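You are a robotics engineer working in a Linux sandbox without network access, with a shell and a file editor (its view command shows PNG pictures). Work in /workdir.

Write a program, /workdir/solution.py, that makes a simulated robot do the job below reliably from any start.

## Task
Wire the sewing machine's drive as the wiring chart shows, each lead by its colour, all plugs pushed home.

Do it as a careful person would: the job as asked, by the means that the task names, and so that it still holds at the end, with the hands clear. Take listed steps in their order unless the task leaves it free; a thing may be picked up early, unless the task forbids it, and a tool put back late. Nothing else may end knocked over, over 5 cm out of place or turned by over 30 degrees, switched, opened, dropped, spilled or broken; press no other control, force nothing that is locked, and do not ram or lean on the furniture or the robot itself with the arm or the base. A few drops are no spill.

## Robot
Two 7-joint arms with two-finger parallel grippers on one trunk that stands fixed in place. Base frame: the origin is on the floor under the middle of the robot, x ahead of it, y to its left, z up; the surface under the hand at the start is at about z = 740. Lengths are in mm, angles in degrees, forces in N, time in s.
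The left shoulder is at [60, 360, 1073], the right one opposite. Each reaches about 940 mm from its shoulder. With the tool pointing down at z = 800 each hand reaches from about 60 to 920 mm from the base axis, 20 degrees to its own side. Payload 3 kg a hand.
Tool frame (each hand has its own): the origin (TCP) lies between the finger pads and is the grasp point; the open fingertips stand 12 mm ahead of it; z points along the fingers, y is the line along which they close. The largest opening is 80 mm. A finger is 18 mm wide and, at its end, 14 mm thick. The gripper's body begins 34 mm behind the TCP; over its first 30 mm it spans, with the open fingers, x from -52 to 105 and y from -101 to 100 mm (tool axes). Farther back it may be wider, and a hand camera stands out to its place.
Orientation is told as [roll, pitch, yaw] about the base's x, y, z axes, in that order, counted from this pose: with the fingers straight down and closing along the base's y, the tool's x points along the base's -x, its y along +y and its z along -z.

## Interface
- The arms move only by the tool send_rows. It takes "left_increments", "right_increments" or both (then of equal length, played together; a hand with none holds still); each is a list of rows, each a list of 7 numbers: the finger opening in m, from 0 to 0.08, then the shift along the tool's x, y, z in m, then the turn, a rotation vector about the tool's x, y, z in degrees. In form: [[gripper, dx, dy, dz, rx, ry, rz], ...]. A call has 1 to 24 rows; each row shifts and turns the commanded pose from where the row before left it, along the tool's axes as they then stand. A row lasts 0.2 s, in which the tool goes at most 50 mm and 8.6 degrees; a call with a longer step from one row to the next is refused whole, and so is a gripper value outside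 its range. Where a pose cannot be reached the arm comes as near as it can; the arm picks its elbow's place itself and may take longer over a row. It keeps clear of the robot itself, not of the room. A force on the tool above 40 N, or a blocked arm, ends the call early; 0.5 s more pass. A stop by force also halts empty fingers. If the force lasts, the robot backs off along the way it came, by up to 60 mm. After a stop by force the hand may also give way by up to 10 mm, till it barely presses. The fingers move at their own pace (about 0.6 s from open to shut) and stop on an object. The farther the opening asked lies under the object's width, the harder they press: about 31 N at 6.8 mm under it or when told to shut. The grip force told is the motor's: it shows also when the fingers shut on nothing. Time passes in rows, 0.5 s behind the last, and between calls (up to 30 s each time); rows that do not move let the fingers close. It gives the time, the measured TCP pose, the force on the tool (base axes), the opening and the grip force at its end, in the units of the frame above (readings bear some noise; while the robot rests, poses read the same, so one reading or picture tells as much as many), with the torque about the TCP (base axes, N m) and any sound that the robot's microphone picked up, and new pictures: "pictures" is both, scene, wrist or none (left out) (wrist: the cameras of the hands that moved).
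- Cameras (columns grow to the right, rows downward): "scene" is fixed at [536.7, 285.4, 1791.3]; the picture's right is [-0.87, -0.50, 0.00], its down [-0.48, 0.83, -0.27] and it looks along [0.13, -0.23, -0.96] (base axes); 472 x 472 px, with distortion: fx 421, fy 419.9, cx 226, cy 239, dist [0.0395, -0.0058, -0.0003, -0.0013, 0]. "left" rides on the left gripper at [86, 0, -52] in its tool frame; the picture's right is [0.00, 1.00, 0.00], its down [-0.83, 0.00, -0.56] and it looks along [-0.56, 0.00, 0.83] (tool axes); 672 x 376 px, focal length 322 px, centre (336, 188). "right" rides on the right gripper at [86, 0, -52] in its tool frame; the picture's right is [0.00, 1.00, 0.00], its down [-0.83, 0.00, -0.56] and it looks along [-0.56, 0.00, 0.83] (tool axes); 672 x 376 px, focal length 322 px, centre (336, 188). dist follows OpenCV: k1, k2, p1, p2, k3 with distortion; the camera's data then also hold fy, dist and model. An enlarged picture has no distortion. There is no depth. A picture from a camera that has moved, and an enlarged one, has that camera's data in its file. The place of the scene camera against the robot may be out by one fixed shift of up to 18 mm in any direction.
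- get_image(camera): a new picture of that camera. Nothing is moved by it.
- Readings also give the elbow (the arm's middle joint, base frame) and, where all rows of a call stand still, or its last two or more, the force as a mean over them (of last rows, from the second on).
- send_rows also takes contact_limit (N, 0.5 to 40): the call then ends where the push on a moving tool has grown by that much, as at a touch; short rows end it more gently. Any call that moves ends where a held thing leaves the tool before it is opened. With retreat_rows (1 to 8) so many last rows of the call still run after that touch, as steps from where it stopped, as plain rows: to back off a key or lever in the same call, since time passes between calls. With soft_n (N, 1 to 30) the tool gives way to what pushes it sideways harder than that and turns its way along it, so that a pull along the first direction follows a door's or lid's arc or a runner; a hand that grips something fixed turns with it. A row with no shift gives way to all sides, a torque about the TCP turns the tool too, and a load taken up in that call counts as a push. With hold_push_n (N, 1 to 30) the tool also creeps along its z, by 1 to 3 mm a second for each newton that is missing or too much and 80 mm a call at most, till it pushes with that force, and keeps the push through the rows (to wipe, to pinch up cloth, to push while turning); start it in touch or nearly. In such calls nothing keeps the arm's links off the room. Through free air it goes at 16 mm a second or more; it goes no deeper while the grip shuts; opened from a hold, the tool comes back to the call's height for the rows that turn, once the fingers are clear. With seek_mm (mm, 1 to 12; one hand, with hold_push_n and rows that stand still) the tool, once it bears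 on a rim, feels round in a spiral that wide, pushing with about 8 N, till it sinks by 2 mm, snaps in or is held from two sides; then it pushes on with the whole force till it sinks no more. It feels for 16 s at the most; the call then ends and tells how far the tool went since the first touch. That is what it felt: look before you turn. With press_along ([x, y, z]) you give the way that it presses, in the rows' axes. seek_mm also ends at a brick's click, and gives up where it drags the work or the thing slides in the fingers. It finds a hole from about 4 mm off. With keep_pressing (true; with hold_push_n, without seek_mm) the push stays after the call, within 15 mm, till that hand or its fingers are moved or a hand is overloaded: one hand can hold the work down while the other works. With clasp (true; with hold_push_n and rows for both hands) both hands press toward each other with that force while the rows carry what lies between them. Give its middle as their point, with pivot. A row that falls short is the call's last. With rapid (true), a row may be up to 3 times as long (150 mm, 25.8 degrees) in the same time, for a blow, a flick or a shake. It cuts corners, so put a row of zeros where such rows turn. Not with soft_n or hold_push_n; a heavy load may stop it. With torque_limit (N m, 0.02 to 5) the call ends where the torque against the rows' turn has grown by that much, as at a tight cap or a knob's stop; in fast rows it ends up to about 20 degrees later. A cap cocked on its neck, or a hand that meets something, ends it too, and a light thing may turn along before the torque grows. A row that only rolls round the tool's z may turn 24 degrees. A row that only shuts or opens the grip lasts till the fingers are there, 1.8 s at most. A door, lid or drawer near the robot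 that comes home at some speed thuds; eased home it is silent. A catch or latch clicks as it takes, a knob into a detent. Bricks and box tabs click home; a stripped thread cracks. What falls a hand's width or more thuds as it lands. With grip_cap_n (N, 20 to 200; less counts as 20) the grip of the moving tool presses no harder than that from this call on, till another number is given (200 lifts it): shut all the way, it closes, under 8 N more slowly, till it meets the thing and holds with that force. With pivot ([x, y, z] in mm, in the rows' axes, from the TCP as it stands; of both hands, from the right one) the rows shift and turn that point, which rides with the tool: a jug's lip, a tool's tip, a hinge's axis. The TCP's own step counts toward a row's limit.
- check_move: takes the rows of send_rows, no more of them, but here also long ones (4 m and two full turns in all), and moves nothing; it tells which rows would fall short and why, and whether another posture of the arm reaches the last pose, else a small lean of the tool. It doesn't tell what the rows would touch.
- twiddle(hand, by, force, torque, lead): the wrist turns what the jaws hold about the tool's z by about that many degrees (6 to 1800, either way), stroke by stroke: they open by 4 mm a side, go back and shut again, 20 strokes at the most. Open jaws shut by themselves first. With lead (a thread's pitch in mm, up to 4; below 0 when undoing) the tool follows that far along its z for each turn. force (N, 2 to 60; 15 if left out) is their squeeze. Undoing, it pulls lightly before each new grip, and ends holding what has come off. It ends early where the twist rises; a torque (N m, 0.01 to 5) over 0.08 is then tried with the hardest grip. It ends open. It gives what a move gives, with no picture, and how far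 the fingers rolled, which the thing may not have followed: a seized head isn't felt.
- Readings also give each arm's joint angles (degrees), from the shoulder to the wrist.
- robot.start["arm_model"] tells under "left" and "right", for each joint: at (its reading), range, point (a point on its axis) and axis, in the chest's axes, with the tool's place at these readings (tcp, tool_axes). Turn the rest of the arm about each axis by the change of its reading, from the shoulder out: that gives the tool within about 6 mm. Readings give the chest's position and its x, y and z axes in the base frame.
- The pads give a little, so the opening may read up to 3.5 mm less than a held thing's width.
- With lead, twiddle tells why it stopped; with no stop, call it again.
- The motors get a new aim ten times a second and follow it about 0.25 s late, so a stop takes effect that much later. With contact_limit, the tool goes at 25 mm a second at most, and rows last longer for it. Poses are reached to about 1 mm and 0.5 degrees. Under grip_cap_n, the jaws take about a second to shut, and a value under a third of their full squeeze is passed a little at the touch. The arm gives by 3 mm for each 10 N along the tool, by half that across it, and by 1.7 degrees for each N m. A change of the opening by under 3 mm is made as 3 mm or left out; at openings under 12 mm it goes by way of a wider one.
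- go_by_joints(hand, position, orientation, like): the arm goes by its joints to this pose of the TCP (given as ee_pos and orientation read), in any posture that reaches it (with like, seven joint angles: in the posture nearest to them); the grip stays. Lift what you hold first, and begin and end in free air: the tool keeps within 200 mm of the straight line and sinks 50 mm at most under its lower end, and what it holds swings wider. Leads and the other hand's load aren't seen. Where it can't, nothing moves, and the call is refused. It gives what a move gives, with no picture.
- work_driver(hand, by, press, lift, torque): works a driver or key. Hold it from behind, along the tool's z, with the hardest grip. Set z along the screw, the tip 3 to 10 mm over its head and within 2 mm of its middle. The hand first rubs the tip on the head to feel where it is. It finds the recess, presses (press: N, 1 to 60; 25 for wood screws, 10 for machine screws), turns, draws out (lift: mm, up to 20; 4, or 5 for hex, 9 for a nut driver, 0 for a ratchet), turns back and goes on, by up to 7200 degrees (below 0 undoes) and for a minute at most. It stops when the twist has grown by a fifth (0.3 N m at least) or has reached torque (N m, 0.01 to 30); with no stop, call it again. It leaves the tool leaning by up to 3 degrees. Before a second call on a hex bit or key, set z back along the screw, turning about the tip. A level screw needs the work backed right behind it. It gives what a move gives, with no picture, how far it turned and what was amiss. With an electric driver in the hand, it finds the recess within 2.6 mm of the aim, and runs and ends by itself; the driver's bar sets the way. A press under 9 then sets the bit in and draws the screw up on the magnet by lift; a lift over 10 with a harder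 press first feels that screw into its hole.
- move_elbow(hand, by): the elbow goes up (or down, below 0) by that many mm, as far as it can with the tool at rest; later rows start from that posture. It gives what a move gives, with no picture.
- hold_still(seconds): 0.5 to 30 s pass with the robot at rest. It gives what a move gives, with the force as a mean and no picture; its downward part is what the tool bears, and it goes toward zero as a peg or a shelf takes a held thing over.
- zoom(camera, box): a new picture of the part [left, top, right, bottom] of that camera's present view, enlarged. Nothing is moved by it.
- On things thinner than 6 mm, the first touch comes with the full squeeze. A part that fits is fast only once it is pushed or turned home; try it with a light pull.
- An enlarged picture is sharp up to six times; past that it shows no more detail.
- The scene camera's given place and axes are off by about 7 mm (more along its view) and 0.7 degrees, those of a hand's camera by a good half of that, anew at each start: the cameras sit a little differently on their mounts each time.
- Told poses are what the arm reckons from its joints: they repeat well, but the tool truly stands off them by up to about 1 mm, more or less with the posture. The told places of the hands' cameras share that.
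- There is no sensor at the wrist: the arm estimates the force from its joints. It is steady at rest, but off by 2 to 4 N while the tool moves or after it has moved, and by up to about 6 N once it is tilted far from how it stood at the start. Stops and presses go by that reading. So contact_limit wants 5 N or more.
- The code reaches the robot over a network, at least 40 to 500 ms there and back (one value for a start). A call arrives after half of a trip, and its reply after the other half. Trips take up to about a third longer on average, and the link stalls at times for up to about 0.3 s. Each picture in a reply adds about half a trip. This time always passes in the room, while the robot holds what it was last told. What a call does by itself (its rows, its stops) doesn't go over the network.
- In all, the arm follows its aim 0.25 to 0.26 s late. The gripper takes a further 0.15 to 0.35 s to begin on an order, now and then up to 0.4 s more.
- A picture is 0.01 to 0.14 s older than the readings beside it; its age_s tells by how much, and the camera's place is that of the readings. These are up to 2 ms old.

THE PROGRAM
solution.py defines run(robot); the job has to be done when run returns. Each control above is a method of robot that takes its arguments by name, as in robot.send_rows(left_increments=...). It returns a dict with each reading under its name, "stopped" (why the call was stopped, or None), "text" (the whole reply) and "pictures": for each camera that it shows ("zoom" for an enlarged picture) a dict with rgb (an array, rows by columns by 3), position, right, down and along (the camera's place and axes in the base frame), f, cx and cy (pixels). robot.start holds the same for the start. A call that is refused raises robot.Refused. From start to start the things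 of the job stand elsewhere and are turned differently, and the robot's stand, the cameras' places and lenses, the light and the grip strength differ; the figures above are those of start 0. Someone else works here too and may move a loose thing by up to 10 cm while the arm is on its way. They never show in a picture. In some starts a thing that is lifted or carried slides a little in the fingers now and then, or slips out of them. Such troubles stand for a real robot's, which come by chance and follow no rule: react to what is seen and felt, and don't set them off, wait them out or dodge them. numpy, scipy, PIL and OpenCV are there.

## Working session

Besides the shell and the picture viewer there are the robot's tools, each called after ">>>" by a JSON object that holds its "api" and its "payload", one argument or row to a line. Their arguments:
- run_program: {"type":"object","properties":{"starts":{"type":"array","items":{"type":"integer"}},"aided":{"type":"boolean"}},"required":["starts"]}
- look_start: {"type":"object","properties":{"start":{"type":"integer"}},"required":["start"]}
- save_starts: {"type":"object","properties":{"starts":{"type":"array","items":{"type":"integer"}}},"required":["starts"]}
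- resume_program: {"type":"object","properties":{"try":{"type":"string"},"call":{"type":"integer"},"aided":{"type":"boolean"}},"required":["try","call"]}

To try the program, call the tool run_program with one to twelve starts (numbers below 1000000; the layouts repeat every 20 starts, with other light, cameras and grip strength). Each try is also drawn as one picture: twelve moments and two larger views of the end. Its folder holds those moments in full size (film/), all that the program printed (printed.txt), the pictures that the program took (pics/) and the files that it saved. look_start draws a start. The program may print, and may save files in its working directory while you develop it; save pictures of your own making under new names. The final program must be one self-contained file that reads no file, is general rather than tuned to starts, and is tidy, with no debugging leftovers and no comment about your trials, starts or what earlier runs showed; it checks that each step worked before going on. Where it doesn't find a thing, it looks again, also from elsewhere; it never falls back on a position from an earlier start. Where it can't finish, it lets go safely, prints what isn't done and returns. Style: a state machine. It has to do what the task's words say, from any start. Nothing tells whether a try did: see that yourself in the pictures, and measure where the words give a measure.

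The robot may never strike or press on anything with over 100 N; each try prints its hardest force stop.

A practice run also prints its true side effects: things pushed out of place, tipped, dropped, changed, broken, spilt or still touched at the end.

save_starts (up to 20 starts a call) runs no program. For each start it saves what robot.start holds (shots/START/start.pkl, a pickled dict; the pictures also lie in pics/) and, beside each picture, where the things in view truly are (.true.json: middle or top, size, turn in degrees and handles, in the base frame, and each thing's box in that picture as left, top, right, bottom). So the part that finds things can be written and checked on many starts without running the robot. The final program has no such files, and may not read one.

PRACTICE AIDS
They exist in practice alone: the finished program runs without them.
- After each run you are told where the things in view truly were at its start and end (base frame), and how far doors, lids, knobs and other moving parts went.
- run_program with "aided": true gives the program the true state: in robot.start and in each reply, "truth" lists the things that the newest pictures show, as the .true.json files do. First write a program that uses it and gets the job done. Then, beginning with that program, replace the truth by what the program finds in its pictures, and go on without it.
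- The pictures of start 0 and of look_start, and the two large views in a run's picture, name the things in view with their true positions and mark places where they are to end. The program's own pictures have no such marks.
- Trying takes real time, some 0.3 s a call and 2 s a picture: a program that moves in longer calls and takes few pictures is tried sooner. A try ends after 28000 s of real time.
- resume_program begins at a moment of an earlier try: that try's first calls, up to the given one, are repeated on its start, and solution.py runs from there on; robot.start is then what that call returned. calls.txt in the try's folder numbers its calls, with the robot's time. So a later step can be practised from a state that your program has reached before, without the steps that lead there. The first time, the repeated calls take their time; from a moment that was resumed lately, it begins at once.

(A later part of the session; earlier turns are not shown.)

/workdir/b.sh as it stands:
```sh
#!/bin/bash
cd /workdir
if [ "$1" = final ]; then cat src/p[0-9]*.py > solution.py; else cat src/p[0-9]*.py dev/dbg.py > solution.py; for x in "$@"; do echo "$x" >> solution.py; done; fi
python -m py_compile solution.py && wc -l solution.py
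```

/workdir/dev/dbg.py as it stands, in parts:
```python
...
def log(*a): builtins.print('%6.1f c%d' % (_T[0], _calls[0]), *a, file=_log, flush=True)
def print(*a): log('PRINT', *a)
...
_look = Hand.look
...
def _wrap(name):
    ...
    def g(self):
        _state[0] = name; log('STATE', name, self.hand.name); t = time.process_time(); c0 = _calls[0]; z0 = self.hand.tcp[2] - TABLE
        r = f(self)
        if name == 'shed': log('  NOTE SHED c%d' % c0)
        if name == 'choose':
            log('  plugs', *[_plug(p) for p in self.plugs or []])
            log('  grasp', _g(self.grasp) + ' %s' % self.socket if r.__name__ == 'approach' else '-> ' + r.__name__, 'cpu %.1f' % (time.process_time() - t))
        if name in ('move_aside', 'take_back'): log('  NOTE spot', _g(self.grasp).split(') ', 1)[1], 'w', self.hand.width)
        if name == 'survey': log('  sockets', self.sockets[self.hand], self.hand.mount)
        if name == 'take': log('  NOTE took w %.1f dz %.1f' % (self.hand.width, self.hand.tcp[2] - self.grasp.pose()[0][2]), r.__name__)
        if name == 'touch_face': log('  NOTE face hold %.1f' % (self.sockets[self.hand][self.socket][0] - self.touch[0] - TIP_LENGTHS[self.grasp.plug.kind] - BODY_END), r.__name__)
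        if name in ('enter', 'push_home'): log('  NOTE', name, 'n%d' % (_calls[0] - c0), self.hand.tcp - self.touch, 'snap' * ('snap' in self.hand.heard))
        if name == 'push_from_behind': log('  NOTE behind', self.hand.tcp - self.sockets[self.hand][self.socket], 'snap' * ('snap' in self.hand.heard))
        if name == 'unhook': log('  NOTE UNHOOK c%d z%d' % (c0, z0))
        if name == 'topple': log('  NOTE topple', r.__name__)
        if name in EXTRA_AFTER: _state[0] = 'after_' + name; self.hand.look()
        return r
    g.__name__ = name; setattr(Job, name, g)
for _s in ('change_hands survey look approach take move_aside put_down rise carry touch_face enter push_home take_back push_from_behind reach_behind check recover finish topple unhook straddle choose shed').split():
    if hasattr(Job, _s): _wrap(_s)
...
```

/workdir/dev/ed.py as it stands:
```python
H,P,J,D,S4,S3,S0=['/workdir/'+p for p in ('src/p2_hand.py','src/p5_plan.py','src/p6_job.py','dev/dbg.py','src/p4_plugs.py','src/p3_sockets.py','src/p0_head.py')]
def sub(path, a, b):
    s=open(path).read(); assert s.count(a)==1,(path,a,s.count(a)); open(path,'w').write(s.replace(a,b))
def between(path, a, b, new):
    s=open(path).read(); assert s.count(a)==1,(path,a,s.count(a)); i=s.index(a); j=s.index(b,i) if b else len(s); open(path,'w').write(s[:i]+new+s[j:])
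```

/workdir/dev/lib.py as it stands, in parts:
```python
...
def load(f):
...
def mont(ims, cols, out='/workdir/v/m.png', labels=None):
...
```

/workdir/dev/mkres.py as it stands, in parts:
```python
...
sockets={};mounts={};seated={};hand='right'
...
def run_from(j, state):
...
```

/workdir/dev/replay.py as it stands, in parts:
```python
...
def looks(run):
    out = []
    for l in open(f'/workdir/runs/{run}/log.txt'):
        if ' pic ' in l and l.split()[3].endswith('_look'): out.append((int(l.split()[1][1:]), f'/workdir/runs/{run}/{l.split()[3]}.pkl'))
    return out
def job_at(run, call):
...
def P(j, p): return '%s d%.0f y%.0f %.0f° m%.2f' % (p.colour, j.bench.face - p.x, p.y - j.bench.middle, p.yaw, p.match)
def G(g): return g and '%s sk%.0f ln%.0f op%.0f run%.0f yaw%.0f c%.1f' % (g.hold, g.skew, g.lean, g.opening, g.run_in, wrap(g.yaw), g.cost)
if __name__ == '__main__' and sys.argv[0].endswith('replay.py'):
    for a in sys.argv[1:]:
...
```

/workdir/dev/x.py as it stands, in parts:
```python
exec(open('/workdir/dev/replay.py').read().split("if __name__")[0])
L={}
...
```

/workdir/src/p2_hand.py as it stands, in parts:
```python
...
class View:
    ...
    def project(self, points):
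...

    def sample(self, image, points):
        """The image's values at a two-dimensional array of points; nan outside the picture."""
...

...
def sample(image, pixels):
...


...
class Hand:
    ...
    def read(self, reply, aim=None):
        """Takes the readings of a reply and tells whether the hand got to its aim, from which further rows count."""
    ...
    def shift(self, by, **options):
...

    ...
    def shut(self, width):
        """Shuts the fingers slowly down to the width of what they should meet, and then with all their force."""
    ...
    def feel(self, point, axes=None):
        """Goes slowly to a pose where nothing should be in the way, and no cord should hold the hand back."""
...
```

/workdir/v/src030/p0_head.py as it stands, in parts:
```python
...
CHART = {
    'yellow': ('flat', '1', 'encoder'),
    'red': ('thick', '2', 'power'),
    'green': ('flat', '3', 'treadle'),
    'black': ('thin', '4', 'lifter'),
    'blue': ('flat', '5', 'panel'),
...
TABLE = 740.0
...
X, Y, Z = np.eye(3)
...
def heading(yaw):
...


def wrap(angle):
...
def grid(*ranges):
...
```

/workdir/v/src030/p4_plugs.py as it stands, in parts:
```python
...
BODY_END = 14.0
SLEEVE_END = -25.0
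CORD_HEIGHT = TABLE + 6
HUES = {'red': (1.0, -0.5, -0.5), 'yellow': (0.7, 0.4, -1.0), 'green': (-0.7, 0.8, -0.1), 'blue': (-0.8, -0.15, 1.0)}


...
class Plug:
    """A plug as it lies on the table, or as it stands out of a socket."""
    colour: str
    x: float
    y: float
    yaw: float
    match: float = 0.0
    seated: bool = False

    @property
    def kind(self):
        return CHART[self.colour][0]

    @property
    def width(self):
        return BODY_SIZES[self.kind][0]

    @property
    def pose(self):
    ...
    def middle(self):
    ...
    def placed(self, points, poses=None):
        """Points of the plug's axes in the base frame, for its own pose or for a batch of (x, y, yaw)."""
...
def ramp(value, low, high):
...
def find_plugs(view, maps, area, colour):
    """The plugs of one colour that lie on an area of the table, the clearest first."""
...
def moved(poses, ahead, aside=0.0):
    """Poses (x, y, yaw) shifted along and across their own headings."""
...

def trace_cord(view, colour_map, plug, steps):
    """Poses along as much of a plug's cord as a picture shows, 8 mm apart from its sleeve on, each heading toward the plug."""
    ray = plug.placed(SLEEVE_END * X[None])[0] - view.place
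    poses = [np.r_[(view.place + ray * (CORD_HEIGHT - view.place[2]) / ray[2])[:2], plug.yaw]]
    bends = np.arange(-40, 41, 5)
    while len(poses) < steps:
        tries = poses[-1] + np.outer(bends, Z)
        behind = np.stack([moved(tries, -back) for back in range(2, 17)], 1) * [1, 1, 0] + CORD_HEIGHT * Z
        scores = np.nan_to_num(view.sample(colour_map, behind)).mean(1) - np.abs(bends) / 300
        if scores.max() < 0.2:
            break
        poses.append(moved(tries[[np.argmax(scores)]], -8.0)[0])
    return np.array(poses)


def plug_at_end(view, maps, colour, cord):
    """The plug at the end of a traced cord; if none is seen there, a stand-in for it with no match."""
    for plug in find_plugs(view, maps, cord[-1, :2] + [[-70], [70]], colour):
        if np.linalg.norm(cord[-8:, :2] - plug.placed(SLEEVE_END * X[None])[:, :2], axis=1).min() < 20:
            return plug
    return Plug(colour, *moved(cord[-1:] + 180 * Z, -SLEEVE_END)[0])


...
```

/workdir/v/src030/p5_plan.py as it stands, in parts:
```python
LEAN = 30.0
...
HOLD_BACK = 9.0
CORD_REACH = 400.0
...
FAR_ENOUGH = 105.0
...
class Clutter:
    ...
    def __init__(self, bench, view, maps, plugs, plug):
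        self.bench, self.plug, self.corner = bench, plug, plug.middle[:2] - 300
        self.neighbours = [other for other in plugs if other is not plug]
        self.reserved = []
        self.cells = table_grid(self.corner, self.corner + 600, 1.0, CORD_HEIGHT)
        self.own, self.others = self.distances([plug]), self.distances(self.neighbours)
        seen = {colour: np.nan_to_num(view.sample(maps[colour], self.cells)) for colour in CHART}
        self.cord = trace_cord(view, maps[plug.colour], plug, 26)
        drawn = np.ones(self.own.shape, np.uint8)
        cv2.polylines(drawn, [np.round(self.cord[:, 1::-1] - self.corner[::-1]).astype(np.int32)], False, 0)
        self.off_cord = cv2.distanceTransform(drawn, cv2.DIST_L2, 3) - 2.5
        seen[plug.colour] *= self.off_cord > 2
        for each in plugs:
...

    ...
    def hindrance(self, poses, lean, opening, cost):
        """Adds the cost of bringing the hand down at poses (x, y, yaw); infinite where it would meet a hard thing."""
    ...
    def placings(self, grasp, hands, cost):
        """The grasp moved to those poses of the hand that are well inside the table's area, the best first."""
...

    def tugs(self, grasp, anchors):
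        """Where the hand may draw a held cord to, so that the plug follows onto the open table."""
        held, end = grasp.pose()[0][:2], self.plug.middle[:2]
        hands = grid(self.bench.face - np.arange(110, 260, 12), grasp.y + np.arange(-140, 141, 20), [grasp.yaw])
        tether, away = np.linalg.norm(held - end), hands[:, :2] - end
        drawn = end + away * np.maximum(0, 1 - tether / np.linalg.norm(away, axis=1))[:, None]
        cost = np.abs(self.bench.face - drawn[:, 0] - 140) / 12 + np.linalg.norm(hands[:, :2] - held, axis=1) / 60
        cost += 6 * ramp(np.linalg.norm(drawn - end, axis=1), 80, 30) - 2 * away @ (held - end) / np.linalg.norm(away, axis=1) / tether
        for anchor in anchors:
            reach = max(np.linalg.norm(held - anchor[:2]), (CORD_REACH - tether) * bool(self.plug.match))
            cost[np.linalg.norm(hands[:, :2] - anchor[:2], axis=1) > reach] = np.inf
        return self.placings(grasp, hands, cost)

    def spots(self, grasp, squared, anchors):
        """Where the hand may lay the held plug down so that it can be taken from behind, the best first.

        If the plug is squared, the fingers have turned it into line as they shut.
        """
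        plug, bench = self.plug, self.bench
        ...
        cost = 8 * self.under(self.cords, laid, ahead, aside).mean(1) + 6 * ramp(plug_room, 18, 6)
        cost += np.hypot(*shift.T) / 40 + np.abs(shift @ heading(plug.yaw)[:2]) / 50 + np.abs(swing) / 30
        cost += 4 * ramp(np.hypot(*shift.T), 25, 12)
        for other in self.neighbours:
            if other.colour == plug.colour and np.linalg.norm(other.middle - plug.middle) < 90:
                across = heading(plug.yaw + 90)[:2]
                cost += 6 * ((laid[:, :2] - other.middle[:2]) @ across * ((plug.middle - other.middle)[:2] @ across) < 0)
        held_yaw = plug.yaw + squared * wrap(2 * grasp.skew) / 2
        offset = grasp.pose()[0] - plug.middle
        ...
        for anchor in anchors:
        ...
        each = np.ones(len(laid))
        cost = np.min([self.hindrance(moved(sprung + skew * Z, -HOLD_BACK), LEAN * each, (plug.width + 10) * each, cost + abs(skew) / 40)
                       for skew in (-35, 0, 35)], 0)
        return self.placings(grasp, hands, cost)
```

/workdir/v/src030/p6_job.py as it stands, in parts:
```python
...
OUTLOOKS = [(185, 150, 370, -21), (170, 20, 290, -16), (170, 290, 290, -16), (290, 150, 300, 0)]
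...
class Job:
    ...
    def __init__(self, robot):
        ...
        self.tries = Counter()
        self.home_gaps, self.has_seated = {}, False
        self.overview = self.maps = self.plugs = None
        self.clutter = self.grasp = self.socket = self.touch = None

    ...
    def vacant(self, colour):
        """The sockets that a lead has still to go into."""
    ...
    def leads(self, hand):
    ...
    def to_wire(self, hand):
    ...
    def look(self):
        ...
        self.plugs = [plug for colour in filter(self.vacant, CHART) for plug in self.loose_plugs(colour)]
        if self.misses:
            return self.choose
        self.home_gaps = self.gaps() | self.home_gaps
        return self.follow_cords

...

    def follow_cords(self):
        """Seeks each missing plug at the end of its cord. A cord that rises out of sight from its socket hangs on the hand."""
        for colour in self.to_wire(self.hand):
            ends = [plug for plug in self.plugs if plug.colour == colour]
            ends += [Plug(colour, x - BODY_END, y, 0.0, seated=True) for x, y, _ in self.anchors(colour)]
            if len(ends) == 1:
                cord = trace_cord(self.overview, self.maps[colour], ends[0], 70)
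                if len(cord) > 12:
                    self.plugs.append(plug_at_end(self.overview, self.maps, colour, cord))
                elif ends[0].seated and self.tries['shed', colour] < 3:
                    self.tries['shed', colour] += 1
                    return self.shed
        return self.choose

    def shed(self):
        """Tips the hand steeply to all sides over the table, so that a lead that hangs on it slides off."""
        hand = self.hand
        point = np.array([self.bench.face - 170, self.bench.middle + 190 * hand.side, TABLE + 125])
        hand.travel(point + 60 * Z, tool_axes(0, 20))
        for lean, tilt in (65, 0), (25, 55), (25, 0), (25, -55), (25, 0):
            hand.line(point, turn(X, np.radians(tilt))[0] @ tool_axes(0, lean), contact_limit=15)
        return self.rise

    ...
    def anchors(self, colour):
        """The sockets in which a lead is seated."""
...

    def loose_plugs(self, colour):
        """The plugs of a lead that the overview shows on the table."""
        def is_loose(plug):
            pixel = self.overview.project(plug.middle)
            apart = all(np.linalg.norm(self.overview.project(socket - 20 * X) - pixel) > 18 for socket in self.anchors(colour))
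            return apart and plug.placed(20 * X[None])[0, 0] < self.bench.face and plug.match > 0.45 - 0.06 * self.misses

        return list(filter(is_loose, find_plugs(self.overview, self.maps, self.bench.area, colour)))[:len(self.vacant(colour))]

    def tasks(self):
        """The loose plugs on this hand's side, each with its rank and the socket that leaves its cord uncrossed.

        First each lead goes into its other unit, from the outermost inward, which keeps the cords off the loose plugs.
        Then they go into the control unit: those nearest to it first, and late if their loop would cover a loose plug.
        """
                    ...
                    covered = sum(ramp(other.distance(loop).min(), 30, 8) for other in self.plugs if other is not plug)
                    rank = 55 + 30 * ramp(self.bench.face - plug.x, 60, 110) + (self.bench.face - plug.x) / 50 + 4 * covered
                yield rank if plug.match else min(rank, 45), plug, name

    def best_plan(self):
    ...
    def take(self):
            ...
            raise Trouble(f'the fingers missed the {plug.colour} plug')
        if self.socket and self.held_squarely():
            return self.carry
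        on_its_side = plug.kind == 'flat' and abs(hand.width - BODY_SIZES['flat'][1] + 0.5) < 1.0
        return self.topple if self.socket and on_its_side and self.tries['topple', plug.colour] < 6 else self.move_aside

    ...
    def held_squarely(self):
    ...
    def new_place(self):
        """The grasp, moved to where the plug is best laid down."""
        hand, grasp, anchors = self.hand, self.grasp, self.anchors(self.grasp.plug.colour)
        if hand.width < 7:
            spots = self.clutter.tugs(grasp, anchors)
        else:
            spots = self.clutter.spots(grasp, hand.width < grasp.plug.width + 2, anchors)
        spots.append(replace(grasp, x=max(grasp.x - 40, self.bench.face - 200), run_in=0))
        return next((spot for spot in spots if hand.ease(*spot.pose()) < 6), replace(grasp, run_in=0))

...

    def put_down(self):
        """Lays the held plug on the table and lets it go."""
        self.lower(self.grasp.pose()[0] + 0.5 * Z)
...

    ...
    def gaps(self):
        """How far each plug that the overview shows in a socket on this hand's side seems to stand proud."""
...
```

```bash
cd /workdir && cp -r src v/src033 && cat > dev/t_spots.py <<'EOF'
exec(open('/workdir/dev/replay.py').read().split("if __name__")[0])
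import re
out={}
for run in sorted(r.split('/')[-1] for r in glob.glob('/workdir/runs/03[03]_start*')):
    lines=open(f'/workdir/runs/{run}/log.txt').read().split('\n'); last=None
    for l in lines:
        if ' grasp ' in l: last=l
        if 'NOTE took' in l and 'move_aside' in l and last:
            c=int(last.split()[1][1:]); w=float(l.split()[5]); j=job_at(run,c)
            if sum(map(len,map(j.vacant,CHART)))<7 or w<7: continue
            j.sockets[j.other]=j.sockets[j.hand] if j.hand.name=='left' else None
            if j.sockets[j.other] is None: del j.sockets[j.other]
            j.plugs=[p for k in filter(j.vacant,CHART) for p in j.loose_plugs(k)]; b=j.best_plan()
            if not b or b.socket: print(run[-2:],c,'now',b and (P(j,b.grasp.plug),b.socket)); continue
            j.grasp,j.clutter=b.grasp,b.clutter; j.hand.width=w; s=j.new_place()
            was=[x for x in lines[lines.index(l):] if 'NOTE spot' in x][0]; m=re.search(r'\((\S+) (\S+) (\S+)\).* c([\d.]+) w',was)
            dx,dy=s.x-b.grasp.x,s.y-b.grasp.y; ox,oy=float(m[1])-b.grasp.x,float(m[2])-b.grasp.y; h=heading(b.grasp.plug.yaw)
            print(run[-2:],c,P(j,b.grasp.plug)[:-6],b.grasp.hold,'R' if b.clutter.reserved else ' ','| was out%.0f ahead%.0f c%s | now out%.0f ahead%.0f turn%.0f c%.1f'%(-ox,ox*h[0]+oy*h[1],m[4],-dx,dx*h[0]+dy*h[1],wrap(s.yaw-b.grasp.yaw),s.cost))
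EOF
python - <<'EOF'
exec(open('/workdir/dev/ed.py').read())
sub(S4,"CORD_HEIGHT = TABLE + 6\n","CORD_HEIGHT = TABLE + 6\nCORD_LENGTH = 490.0\n")
sub(S4,'''    """A plug as it lies on the table, or as it stands out of a socket."""''','''    """A plug as it lies on the table, or as it stands out of a socket.

    One with no match stands in, at the last that is seen of a cord, for a plug that is the length unseen farther on.
    """''')
sub(S4,"    seated: bool = False\n","    seated: bool = False\n    unseen: float = 0.0\n")
sub(S4,'''def trace_cord(view, colour_map, plug, steps):
    """Poses along as much of a plug's cord as a picture shows, 8 mm apart from its sleeve on, each heading toward the plug."""''','''def trace_cord(view, colour_map, area, plug, steps):
    """Poses along a plug's cord as far as it is seen on the table, 8 mm apart from its sleeve on, each heading toward the plug."""''')
sub(S4,'''        scores = np.nan_to_num(view.sample(colour_map, behind)).mean(1) - np.abs(bends) / 300
''','''        seen = np.nan_to_num(view.sample(colour_map, behind)) * np.all(behind[..., :2] > area[0], 2)
        scores = seen.mean(1) - np.abs(bends) / 300
''')
sub(S4,'''    """The plug at the end of a traced cord; if none is seen there, a stand-in for it with no match."""''','''    """The plug at the end of a traced cord, or a stand-in for it if none is seen there."""''')
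sub(S4,"    return Plug(colour, *moved(cord[-1:] + 180 * Z, -SLEEVE_END)[0])","    return Plug(colour, *moved(cord[-1:] + 180 * Z, -SLEEVE_END)[0], unseen=max(0, CORD_LENGTH - 8 * len(cord)))")
sub(P,"trace_cord(view, maps[plug.colour], plug, 26)","trace_cord(view, maps[plug.colour], bench.area, plug, 26)")
between(P,"    def tugs(self, grasp, anchors):","    def spots(",'''    def tugs(self, grasp, anchors):
        """Where the hand may draw a held cord to, so that the plug follows onto the open table, the best first."""
        plug, face = self.plug, self.bench.face
        held, end = grasp.pose()[0][:2], plug.middle[:2]
        hands = grid(face - np.arange(110, 260, 12), grasp.y + np.arange(-240, 241, 20), [grasp.yaw])
        tether, away = np.linalg.norm(held - end), hands[:, :2] - end
        distance = np.linalg.norm(away, axis=1)
        gain = np.maximum(0, distance - tether) - plug.unseen
        drawn = face - end[0] - gain * away[:, 0] / distance
        cost = np.maximum(0, np.abs(drawn - 150) - 70) / 8 + np.linalg.norm(hands[:, :2] - held, axis=1) / 40
        cost += 6 * ramp(gain, 80, 30) - 2 * away @ (held - end) / distance / tether
        cost += 6 * ramp(face - hands[:, 0], 150, 230) * (not anchors)
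        for anchor in anchors:
            reach = max(np.linalg.norm(held - anchor[:2]), CORD_REACH - tether - plug.unseen)
            cost[np.linalg.norm(hands[:, :2] - anchor[:2], axis=1) > reach] = np.inf
        return self.placings(grasp, hands, cost)

''')
sub(P,'''        If the plug is squared, the fingers have turned it into line as they shut.
''','''        If the plug is squared, the fingers have turned it into line as they shut. If it is taken ahead, the other plug
        of its lead is dragged along, and toward the units.
''')
sub(P,'''        cost += np.hypot(*shift.T) / 40 + np.abs(shift @ heading(plug.yaw)[:2]) / 50 + np.abs(swing) / 30
        cost += 4 * ramp(np.hypot(*shift.T), 25, 12)
        for other in self.neighbours:
            if other.colour == plug.colour and np.linalg.norm(other.middle - plug.middle) < 90:
                across = heading(plug.yaw + 90)[:2]
                cost += 6 * ((laid[:, :2] - other.middle[:2]) @ across * ((plug.middle - other.middle)[:2] @ across) < 0)
''','''        along, across = heading(plug.yaw)[:2], heading(plug.yaw + 90)[:2]
        cost += np.hypot(*shift.T) / 40 + np.abs(shift @ along) / 50 + np.abs(swing) / 30 + 4 * ramp(np.hypot(*shift.T), 25, 12)
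        for twin in (other.middle[:2] for other in self.neighbours if other.colour == plug.colour):
            if np.linalg.norm(twin - plug.middle[:2]) < 90:
                cost += 6 * ((laid[:, :2] - twin) @ across * ((plug.middle[:2] - twin) @ across) < 0)
            if bench.face - twin[0] < FAR_ENOUGH:
                cost += np.maximum(0, shift @ along - 15) / 10
''')
sub(P,'''        cost = np.min([self.hindrance(moved(sprung + skew * Z, -HOLD_BACK), LEAN * each, (plug.width + 10) * each, cost + abs(skew) / 40)
                       for skew in (-35, 0, 35)], 0)
        return self.placings(grasp, hands, cost)
''','''        retaken = np.min([self.hindrance(moved(sprung + skew * Z, -HOLD_BACK), LEAN * each, (plug.width + 10) * each, cost + abs(skew) / 40)
                          for skew in (-35, 0, 35)], 0)
        return self.placings(grasp, hands, np.minimum(retaken, cost + 2) if self.reserved else retaken)
''')
sub(J,"        self.home_gaps, self.has_seated = {}, False\n","        self.home_gaps, self.last_seen, self.has_seated = {}, {}, False\n")
sub(J,'''        if self.misses:
            return self.choose
        self.home_gaps = self.gaps() | self.home_gaps
''','''        if not self.misses:
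            self.home_gaps = self.gaps() | self.home_gaps
''')
between(J,"    def follow_cords(self):","    def shed(",'''    def follow_cords(self):
        """Seeks each missing plug at the end of its cord. A cord that rises out of sight from its socket hangs on the hand.

        A cord is to be tugged if it goes over the table's edge, or if its plug isn't seen from any place.
        """
        for colour in self.to_wire(self.hand):
            ends = [plug for plug in self.plugs if plug.colour == colour]
            ends += [Plug(colour, x - BODY_END, y, 0.0, seated=True) for x, y, _ in self.anchors(colour)]
            if len(ends) != 1:
                continue
            cord = trace_cord(self.overview, self.maps[colour], self.bench.area, ends[0], 70)
            if len(cord) > 12:
                plug = plug_at_end(self.overview, self.maps, colour, cord)
                hangs = np.any(cord[-1, :2] < self.bench.area[0] + 12) and self.tries[colour] < 8
                if plug.match or hangs or self.misses == len(OUTLOOKS) - 1:
                    self.plugs.append(plug)
            elif ends[0].seated and not self.misses and self.tries['shed', colour] < 3:
                self.tries['shed', colour] += 1
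                return self.shed
        return self.choose

''')
between(J,"    def loose_plugs(self, colour):","    def tasks(",'''    def loose_plugs(self, colour):
        """The plugs of a lead that the overview shows on the table. A faint match will do where one has just been seen."""
        def is_loose(plug):
            pixel = self.overview.project(plug.middle)
            apart = all(np.linalg.norm(self.overview.project(socket - 20 * X) - pixel) > 18 for socket in self.anchors(colour))
            known = any(np.linalg.norm(plug.middle - seen.middle) < 12 for seen in self.last_seen.get(colour, []))
            return apart and plug.placed(20 * X[None])[0, 0] < self.bench.face and (known or plug.match > 0.45 - 0.06 * self.misses)

        plugs = list(filter(is_loose, find_plugs(self.overview, self.maps, self.bench.area, colour)))[:len(self.vacant(colour))]
        if plugs and colour in self.leads(self.hand):
            self.last_seen[colour] = plugs
        return plugs

''')
sub(J,"+ (self.bench.face - plug.x) / 50 + 4 * covered","+ (self.bench.face - plug.x) / 50 + 6 * covered")
sub(J,'''        if self.socket and self.held_squarely():
            return self.carry
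''','''        if hand.width < 7:
            return self.tug
        if self.socket and self.held_squarely():
            return self.carry
''')
sub(J,'''    def put_down(self):
''','''    def tug(self):
        """Draws the held cord in an arch, so that it clears its neighbours, and a hanging plug comes up onto the table."""
        hand, plug = self.hand, self.grasp.plug
        height = np.clip(np.linalg.norm(hand.tcp - plug.middle) / 2, 22, 70) + min(plug.unseen, 220)
        self.grasp = self.new_place()
        point, axes = self.grasp.pose()
        hand.feel(hand.aim[0] + min(height, 70) * Z)
        hand.feel(np.r_[point[0], (hand.tcp[1] + point[1]) / 2, point[2] + height], axes)
        hand.feel(point + 22 * Z)
        return self.put_down

    def put_down(self):
''')
sub(D,"if name in ('move_aside', 'take_back'):","if name in ('move_aside', 'take_back', 'tug'):")
sub(D,"straddle choose shed')","straddle choose shed tug')")
EOF
./b.sh && timeout 570 python dev/t_spots.py
```

```text
1572 solution.py
20 188 red d81 y60 -112° body R | was out89 ahead34 c3.4 | now out90 ahead34 turn0 c5.3
20 211 red d48 y46 -108° body   | was out69 ahead-9 c3.9 | now out70 ahead-9 turn-30 c3.9
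20 234 now ('red d116 y72 -137° m0.90', 'power')
20 297 yellow d136 y136 -81° body   | was out-19 ahead64 c5.7 | now out-18 ahead64 turn-30 c5.6
21 93 blue d88 y-135 100° behind R | was out131 ahead23 c3.9 | now out134 ahead8 turn30 c4.3
21 116 blue d52 y-127 88° body   | was out67 ahead8 c2.1 | now out67 ahead8 turn60 c2.1
21 231 red d76 y-15 -69° body R | was out73 ahead2 c3.0 | now out77 ahead1 turn0 c3.0
22 91 blue d114 y-166 80° behind R | was out48 ahead-38 c2.2 | now out48 ahead-38 turn0 c2.2
22 214 red d99 y50 -101° behind R | was out28 ahead-82 c4.4 | now out36 ahead-82 turn0 c4.1
22 237 red d65 y43 -97° body   | was out57 ahead-7 c2.4 | now out34 ahead-11 turn0 c2.1
23 87 blue d99 y-172 111° behind R | was out55 ahead-7 c1.7 | now out54 ahead-8 turn0 c1.7
23 110 blue d65 y-160 107° body   | was out49 ahead1 c2.2 | now out41 ahead-1 turn-38 c2.1
23 229 red d75 y164 -88° body R | was out140 ahead55 c4.9 | now out42 ahead-106 turn0 c5.0
23 295 yellow d114 y-7 -75° behind R | was out36 ahead5 c1.7 | now out37 ahead4 turn-15 c1.6
24 117 blue d98 y-103 68° behind R | was out55 ahead-7 c2.3 | now out55 ahead-7 turn0 c2.3
24 233 red d72 y9 -109° body R | was out28 ahead-76 c7.8 | now out27 ahead-77 turn0 c5.9
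24 256 red d40 y6 -101° body   | was out69 ahead13 c3.1 | now out68 ahead13 turn0 c2.8
25 91 blue d100 y-103 90° behind R | was out54 ahead-89 c4.4 | now out53 ahead-90 turn0 c4.4
25 114 blue d64 y-103 92° body   | was out68 ahead1 c1.8 | now out59 ahead1 turn60 c1.6
25 285 yellow d81 y76 -86° body R | was out86 ahead6 c3.3 | now out75 ahead7 turn-52 c3.1
25 308 yellow d43 y80 -84° body   | was out83 ahead7 c2.2 | now out83 ahead7 turn0 c2.2
26 89 blue d63 y-92 86° body R | was out153 ahead-10 c4.1 | now out153 ahead-10 turn0 c4.1
26 113 blue d28 y-74 84° body   | was out62 ahead-7 c3.8 | now out62 ahead-7 turn0 c3.7
26 231 red d121 y27 -119° behind R | was out23 ahead-3 c0.7 | now out23 ahead-2 turn0 c0.7
26 254 red d91 y9 -121° body   | was out26 ahead27 c2.2 | now out26 ahead26 turn8 c2.2
27 186 red d85 y162 -65° behind R | was out46 ahead19 c2.9 | now out96 ahead-66 turn15 c5.6
27 211 now ('red d47 y172 -67° m0.95', 'power')
28 104 blue d84 y-56 125° body R | was out86 ahead-1 c3.1 | now out87 ahead-1 turn15 c3.1
28 127 blue d55 y-36 122° body   | was out68 ahead-0 c3.0 | now out69 ahead-0 turn-30 c3.0
28 243 red d90 y182 -77° body R | was out55 ahead46 c3.3 | now out90 ahead-6 turn0 c4.8
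29 94 blue d74 y-145 62° behind R | was out76 ahead2 c2.3 | now out76 ahead1 turn45 c2.3
29 227 red d97 y97 -101° body R | was out1 ahead-88 c4.9 | now out2 ahead-88 turn0 c4.9
29 249 red d61 y107 -90° body   | was out29 ahead32 c4.4 | now out38 ahead30 turn0 c2.7
32 89 blue d82 y-94 122° body R | was out68 ahead15 c2.2 | now out68 ahead15 turn-45 c2.2
32 111 blue d51 y-74 122° body   | was out77 ahead27 c3.3 | now out75 ahead27 turn-38 c3.3
32 225 red d113 y-13 -76° behind R | was out40 ahead19 c1.6 | now out58 ahead15 turn0 c2.0
33 90 blue d72 y-183 97° body R | was out84 ahead-1 c2.5 | now out84 ahead-1 turn-52 c2.5
33 113 blue d36 y-171 104° body   | was out75 ahead52 c4.4 | now out75 ahead52 turn-52 c4.4
30 97 blue d73 y-111 88° body R | was out153 ahead-4 c3.9 | now out152 ahead-4 turn0 c3.9
30 120 blue d37 y-114 73° body   | was out77 ahead33 c3.4 | now out77 ahead33 turn52 c3.4
30 257 red d86 y20 -89° body R | was out29 ahead104 c4.8 | now out4 ahead-105 turn0 c5.6
30 280 red d116 y-84 -84° behind R | was out-0 ahead60 c2.7 | now out64 ahead8 turn0 c4.0
30 366 yellow d256 y109 -106° body   | was out-24 ahead2 c1.0 | now out-25 ahead2 turn60 c1.0
31 52 black d86 y-8 85° behind R | was out75 ahead-53 c3.2 | now out74 ahead-53 turn22 c3.2
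31 118 blue d79 y-121 117° body R | was out70 ahead9 c2.1 | now out69 ahead9 turn-52 c2.1
31 141 blue d47 y-102 125° body   | was out79 ahead46 c4.8 | now out78 ahead46 turn-15 c4.8
31 263 red d68 y173 -83° behind R | was out122 ahead-0 c3.2 | now out130 ahead-1 turn0 c3.3
31 290 red d33 y177 -70° body   | was out120 ahead-154 c7.8 | now out120 ahead-153 turn0 c7.8
34 55 black d74 y-38 78° body R | was out97 ahead-48 c4.0 | now out97 ahead-49 turn-15 c4.0
34 122 blue d76 y-166 114° body R | was out77 ahead4 c2.2 | now out77 ahead4 turn0 c2.2
34 145 blue d42 y-152 117° body   | was out75 ahead7 c3.8 | now out75 ahead7 turn0 c3.8
34 168 blue d116 y-181 128° body   | was out10 ahead30 c2.3 | now out10 ahead29 turn0 c2.3
34 290 red d92 y79 -80° behind R | was out22 ahead-108 c4.8 | now out24 ahead-108 turn0 c4.8
34 312 now ('red d64 y134 -89° m0.87', 'power')
35 97 blue d103 y-141 87° behind R | was out69 ahead-64 c3.5 | now out58 ahead-34 turn8 c3.5
35 122 blue d69 y-150 78° body   | was out49 ahead4 c1.3 | now out48 ahead4 turn0 c1.3
35 244 red d77 y70 -115° body R | was out139 ahead-28 c6.1 | now out13 ahead-63 turn0 c5.2
35 267 red d47 y57 -96° body   | was out43 ahead-0 c2.3 | now out61 ahead7 turn0 c2.5
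36 96 blue d81 y-115 106° body R | was out87 ahead37 c3.1 | now out60 ahead-71 turn45 c4.6
36 120 blue d38 y-105 90° body   | was out88 ahead-0 c2.2 | now out88 ahead1 turn0 c2.2
36 240 red d91 y26 -120° body R | was out108 ahead-35 c7.6 | now out98 ahead-28 turn0 c6.1
36 262 red d60 y8 -114° body   | was out45 ahead7 c4.0 | now out55 ahead38 turn38 c3.1
37 95 blue d95 y-169 87° body R | was out121 ahead8 c3.2 | now out121 ahead8 turn0 c3.2
37 218 red d84 y65 -64° behind R | was out17 ahead72 c5.0 | now out59 ahead-121 turn-8 c5.4
38 100 blue d100 y-95 81° behind R | was out73 ahead-9 c3.4 | now out73 ahead-9 turn-15 c3.4
38 123 blue d64 y-102 80° body   | was out57 ahead2 c1.7 | now out47 ahead-12 turn45 c1.5
38 241 red d139 y-17 -93° behind R | was out32 ahead1 c0.8 | now out32 ahead2 turn0 c0.8
39 53 black d136 y-101 118° behind R | was out44 ahead-5 c1.5 | now out44 ahead-6 turn0 c1.5
39 116 blue d91 y-197 129° body R | was out62 ahead3 c2.0 | now out62 ahead4 turn0 c2.0
39 138 blue d61 y-181 119° body   | was out55 ahead1 c2.6 | now out55 ahead1 turn-30 c2.6
39 292 red d76 y-8 -98° body R | was out78 ahead-34 c4.6 | now out77 ahead-34 turn0 c4.3
39 315 red d40 y-12 -99° body   | was out92 ahead47 c3.9 | now out90 ahead47 turn75 c3.9
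40 192 red d81 y60 -112° body R | was out92 ahead43 c3.8 | now out76 ahead28 turn-82 c4.7
40 215 red d44 y38 -116° body   | was out74 ahead5 c4.8 | now out82 ahead9 turn-15 c4.5
40 238 now ('red d115 y69 -139° m0.91', 'power')
40 303 yellow d136 y136 -88° body   | was out-6 ahead97 c5.6 | now out-8 ahead96 turn-45 c5.6
44 103 blue d100 y-102 62° behind R | was out64 ahead-2 c2.5 | now out64 ahead-2 turn-15 c2.5
44 227 red d72 y9 -111° body R | was out43 ahead130 c7.7 | now out15 ahead-61 turn38 c6.4
44 250 red d109 y-105 -122° behind R | was out58 ahead134 c6.1 | now out17 ahead-81 turn-8 c6.1
45 98 blue d99 y-103 94° behind R | was out50 ahead-73 c3.9 | now out49 ahead-73 turn45 c3.9
45 121 blue d64 y-106 89° body   | was out53 ahead-1 c1.8 | now out53 ahead-1 turn0 c1.8
45 283 yellow d81 y75 -86° body R | was out74 ahead6 c3.3 | now out75 ahead7 turn-52 c3.2
45 306 yellow d45 y81 -89° body   | was out81 ahead59 c3.7 | now out81 ahead58 turn0 c3.7
52 94 blue d82 y-96 118° body R | was out67 ahead10 c2.1 | now out67 ahead10 turn-52 c2.1
52 116 blue d51 y-75 122° body   | was out75 ahead27 c3.3 | now out75 ahead27 turn0 c3.3
52 234 red d114 y-14 -73° behind R | was out39 ahead17 c1.6 | now out48 ahead14 turn0 c1.7
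52 257 now ('red d77 y-7 -80° m0.94', 'power')
```

```bash
cd /workdir && cat > dev/g.py <<'EOF'
def go(j):
    look = j.look; n = [0]
    def look2():
        n[0] += 1; r = look()
        return r if n[0] < 3 else None
    look2.__name__ = 'look'; j.look = look2
    j.sockets.setdefault(j.other, j.sockets[j.hand])
    run_from(j, j.look)
EOF
python dev/mkres.py 033_start44 271 dev/g.py
```

```text
1572 solution.py
```

>>> {"api": "resume_program", "payload": {
  "try": "033_start44",
  "call": 271,
  "aided": true
}}

```text
start 44: the program ran to its end; ended at 538 s after 42 calls; force stops 0; side effects: none; picture: runs/034_start44/film.png
truly, at the start (base frame, mm): red lead middle [614.0, 191.0, 743.0]; red plug middle [606.0, 45.0, 749.0], turned -21.0 degrees; red plug middle [572.0, 58.0, 749.0], turned -21.0 degrees; yellow lead middle [521.0, 187.0, 743.0]; yellow plug middle [468.0, 53.0, 747.0], turned -29.0 degrees; yellow plug middle [436.0, 70.0, 747.0], turned -29.0 degrees; green lead middle [421.0, 297.0, 743.0]; green plug middle [442.0, 154.0, 747.0], turned 1.0 degrees; green plug middle [406.0, 153.0, 747.0], turned 1.0 degrees; blue lead middle [514.0, -188.0, 744.0]; blue plug middle [581.0, -60.0, 747.0], turned -20.0 degrees; blue plug middle [548.0, -48.0, 747.0], turned -20.0 degrees; black lead middle [482.0, -206.0, 745.0]; black plug middle [491.0, -62.0, 746.0], turned -3.0 degrees; black plug middle [464.0, -68.0, 746.0], turned -3.0 degrees; white lead middle [425.0, -243.0, 743.0]
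truly, at the end (base frame, mm): red lead middle [460.0, 212.0, 748.0]; red plug middle [528.0, 103.0, 749.0], turned -135.0 degrees; red plug middle [499.0, 69.0, 749.0], turned -150.0 degrees; yellow lead middle [521.0, 187.0, 743.0]; yellow plug middle [468.0, 53.0, 748.0], turned -26.0 degrees; yellow plug middle [436.0, 70.0, 747.0], turned -29.0 degrees; green lead middle [439.0, 365.0, 749.0]; green plug middle [632.0, 415.0, 774.0], turned 90.0 degrees; green plug middle [405.0, 168.0, 747.0], turned 8.0 degrees; blue lead middle [472.0, -182.0, 748.0]; blue plug middle [632.0, -147.0, 773.0], turned -90.0 degrees; blue plug middle [480.0, -27.0, 747.0], turned -21.0 degrees; black lead middle [462.0, -258.0, 749.0]; black plug middle [631.0, -248.0, 773.0], turned -89.0 degrees; black plug middle [465.0, -93.0, 747.0], turned -16.0 degrees; white lead middle [419.0, -332.0, 748.0]
END t=537 vacant ['1', 'encoder', '2', 'power', '3', '4', '5', '6'] troubles 1
```

```bash
cd /workdir && python dev/mkres.py 033_start30 301 dev/g.py
```

```text
1572 solution.py
```

>>> {"api": "resume_program", "payload": {
  "try": "033_start30",
  "call": 301,
  "aided": true
}}

```text
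start 30: the program ran to its end; ended at 594 s after 50 calls; force stops 0; side effects: none; picture: runs/035_start30/film.png
truly, at the start (base frame, mm): red lead middle [573.0, 264.0, 743.0]; red plug middle [594.0, 121.0, 749.0], turned 1.0 degrees; red plug middle [558.0, 120.0, 749.0], turned 1.0 degrees; yellow lead middle [468.0, 343.0, 743.0]; yellow plug middle [504.0, 203.0, 747.0], turned 7.0 degrees; yellow plug middle [468.0, 198.0, 747.0], turned 7.0 degrees; green lead middle [367.0, 245.0, 742.0]; green plug middle [420.0, 111.0, 747.0], turned 14.0 degrees; green plug middle [385.0, 102.0, 747.0], turned 14.0 degrees; blue lead middle [582.0, -154.0, 743.0]; blue plug middle [608.0, -13.0, 747.0], turned -2.0 degrees; blue plug middle [572.0, -9.0, 747.0], turned -3.0 degrees; black lead middle [525.0, -191.0, 744.0]; black plug middle [488.0, -52.0, 746.0], turned 23.0 degrees; black plug middle [457.0, -68.0, 746.0], turned 27.0 degrees; white lead middle [465.0, 2.0, 743.0]
truly, at the end (base frame, mm): red lead middle [460.0, 114.0, 747.0]; red plug middle [559.0, 37.0, 749.0], turned -120.0 degrees; red plug middle [508.0, -29.0, 749.0], turned -167.0 degrees; yellow lead middle [468.0, 342.0, 743.0]; yellow plug middle [502.0, 202.0, 747.0], turned 5.0 degrees; yellow plug middle [468.0, 198.0, 747.0], turned 7.0 degrees; green lead middle [447.0, 347.0, 749.0]; green plug middle [632.0, 465.0, 774.0], turned 90.0 degrees; green plug middle [386.0, 123.0, 747.0], turned -8.0 degrees; blue lead middle [476.0, -156.0, 750.0]; blue plug middle [632.0, -97.0, 774.0], turned -90.0 degrees; blue plug middle [418.0, -5.0, 747.0], turned 9.0 degrees; black lead middle [525.0, -260.0, 748.0]; black plug middle [631.0, -198.0, 774.0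], turned -90.0 degrees; black plug middle [481.0, -116.0, 747.0], turned 11.0 degrees; white lead middle [490.0, -130.0, 750.0]
END t=593 vacant ['1', 'encoder', '2', 'power', '3', '4', '5', '6'] troubles 0
```

```bash
cd /workdir && python dev/mkres.py 033_start30 386 dev/g.py
```

```text
1572 solution.py
```

>>> {"api": "resume_program", "payload": {
  "try": "033_start30",
  "call": 386,
  "aided": true
}}

```text
start 30: the program ran to its end; ended at 770 s after 68 calls; force stops 0; side effects: drive yellow lead a on the floor; drive yellow lead b on the floor; picture: runs/036_start30/film.png
truly, at the start (base frame, mm): red lead middle [573.0, 264.0, 743.0]; red plug middle [594.0, 121.0, 749.0], turned 1.0 degrees; red plug middle [558.0, 120.0, 749.0], turned 1.0 degrees; yellow lead middle [468.0, 343.0, 743.0]; yellow plug middle [504.0, 203.0, 747.0], turned 7.0 degrees; yellow plug middle [468.0, 198.0, 747.0], turned 7.0 degrees; green lead middle [367.0, 245.0, 742.0]; green plug middle [420.0, 111.0, 747.0], turned 14.0 degrees; green plug middle [385.0, 102.0, 747.0], turned 14.0 degrees; blue lead middle [582.0, -154.0, 743.0]; blue plug middle [608.0, -13.0, 747.0], turned -2.0 degrees; blue plug middle [572.0, -9.0, 747.0], turned -3.0 degrees; black lead middle [525.0, -191.0, 744.0]; black plug middle [488.0, -52.0, 746.0], turned 23.0 degrees; black plug middle [457.0, -68.0, 746.0], turned 27.0 degrees; white lead middle [465.0, 2.0, 743.0]
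truly, at the end (base frame, mm): red lead middle [482.0, 255.0, 747.0]; red plug middle [632.0, 355.0, 774.0], turned 90.0 degrees; red plug middle [531.0, 54.0, 749.0], turned 18.0 degrees; yellow lead middle [290.0, 229.0, 4.0]; green lead middle [414.0, 440.0, 703.0]; green plug middle [632.0, 465.0, 774.0], turned 90.0 degrees; green plug middle [334.0, 422.0, 503.0], turned 1.0 degrees; blue lead middle [476.0, -156.0, 750.0]; blue plug middle [632.0, -97.0, 774.0], turned -90.0 degrees; blue plug middle [418.0, -5.0, 747.0], turned 9.0 degrees; black lead middle [525.0, -260.0, 748.0]; black plug middle [631.0, -198.0, 774.0], turned -90.0 degrees; black plug middle [481.0, -116.0, 747.0], turned 11.0 degrees; white lead middle [490.0, -130.0, 750.0]; white plug middle [631.0, -285.0, 774.0], turned -90.0 degrees; white plug middle [469.0, 83.0, 747.0], turned 30.0 degrees
END t=769 vacant ['1', 'encoder', '2', '3', '4', '5', '6'] troubles 2
```

```bash
cd /workdir; ls runs | tail -4; for r in 034 035 036; do grep -E 'grasp |NOTE|PRINT|thud|Error' runs/${r}_start*/log.txt | cut -c1-170; echo; done; python - <<'EOF'
exec(open('/workdir/dev/lib.py').read())
ims=[];lab=[]
for r in ('034','035','036'):
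    fs=sorted(glob.glob(f'/workdir/runs/{r}_start*/*_look.pkl'))[:3]
    for f in fs: ims.append(cv2.resize(load(f).rgb[::-1,::-1],None,fx=.85,fy=.85,interpolation=cv2.INTER_AREA)); lab.append(f[14:])
mont(ims,3,labels=lab)
EOF
```

```text
033_start52
034_start44
035_start30
036_start30
 461.6 c2   grasp red(635.1 -127.2 -87 m0.48) CORD (593 -2 -22) sk30 ln22 op36 c12.8 None cpu 2.0
 483.4 c10   NOTE took w 2.9 dz -0.3 tug
 494.6 c16   NOTE spot CORD (523 118 -22) sk30 ln22 op36 c3.1 w 2.9
 510.7 c26   grasp yellow(467.8 52.5 -121 m0.82) BEHIND (472 60 -121) sk0 ln30 op23 RUN22 c3.0 encoder cpu 0.5
 524.1 c34 PRINT take: the fingers met something at the yellow plug

 509.1 c2   grasp red(635.4 5.7 -90 m0.78) CORD (576 193 -35) sk15 ln30 op18 c14.0 None cpu 2.1
 526.7 c10   NOTE took w 2.9 dz -0.2 tug
 537.1 c16   NOTE spot CORD (498 133 -35) sk15 ln30 op18 c15.7 w 2.9
 553.5 c26   grasp red(626.4 -20.4 -52 m0.78) CORD (590 24 -22) sk30 ln22 op36 c10.3 None cpu 1.6
 570.1 c34   NOTE took w 3.2 dz -0.2 tug
 577.4 c40   NOTE spot CORD (510 64 -22) sk30 ln22 op36 c0.3 w 3.2

 661.8 c2   grasp green(338.0 418.1 230 m0.00) CORD (352 436 50) sk-180 ln30 op26 c8.4 None cpu 0.6
 680.5 c10   NOTE took w 3.2 dz 0.3 tug
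 684.9 c14 PRINT tug: the left hand has no free way to [534. 336. 987.]
 706.1 c30   NOTE UNHOOK c24 z74
 716.7 c40   NOTE UNHOOK c34 z98
 733.4 c51   grasp green(334.2 438.7 205 m0.00) CORD (359 451 205) sk0 ln10 op26 c8.4 None cpu 0.6
 752.2 c59 PRINT take: the fingers missed the green plug
```

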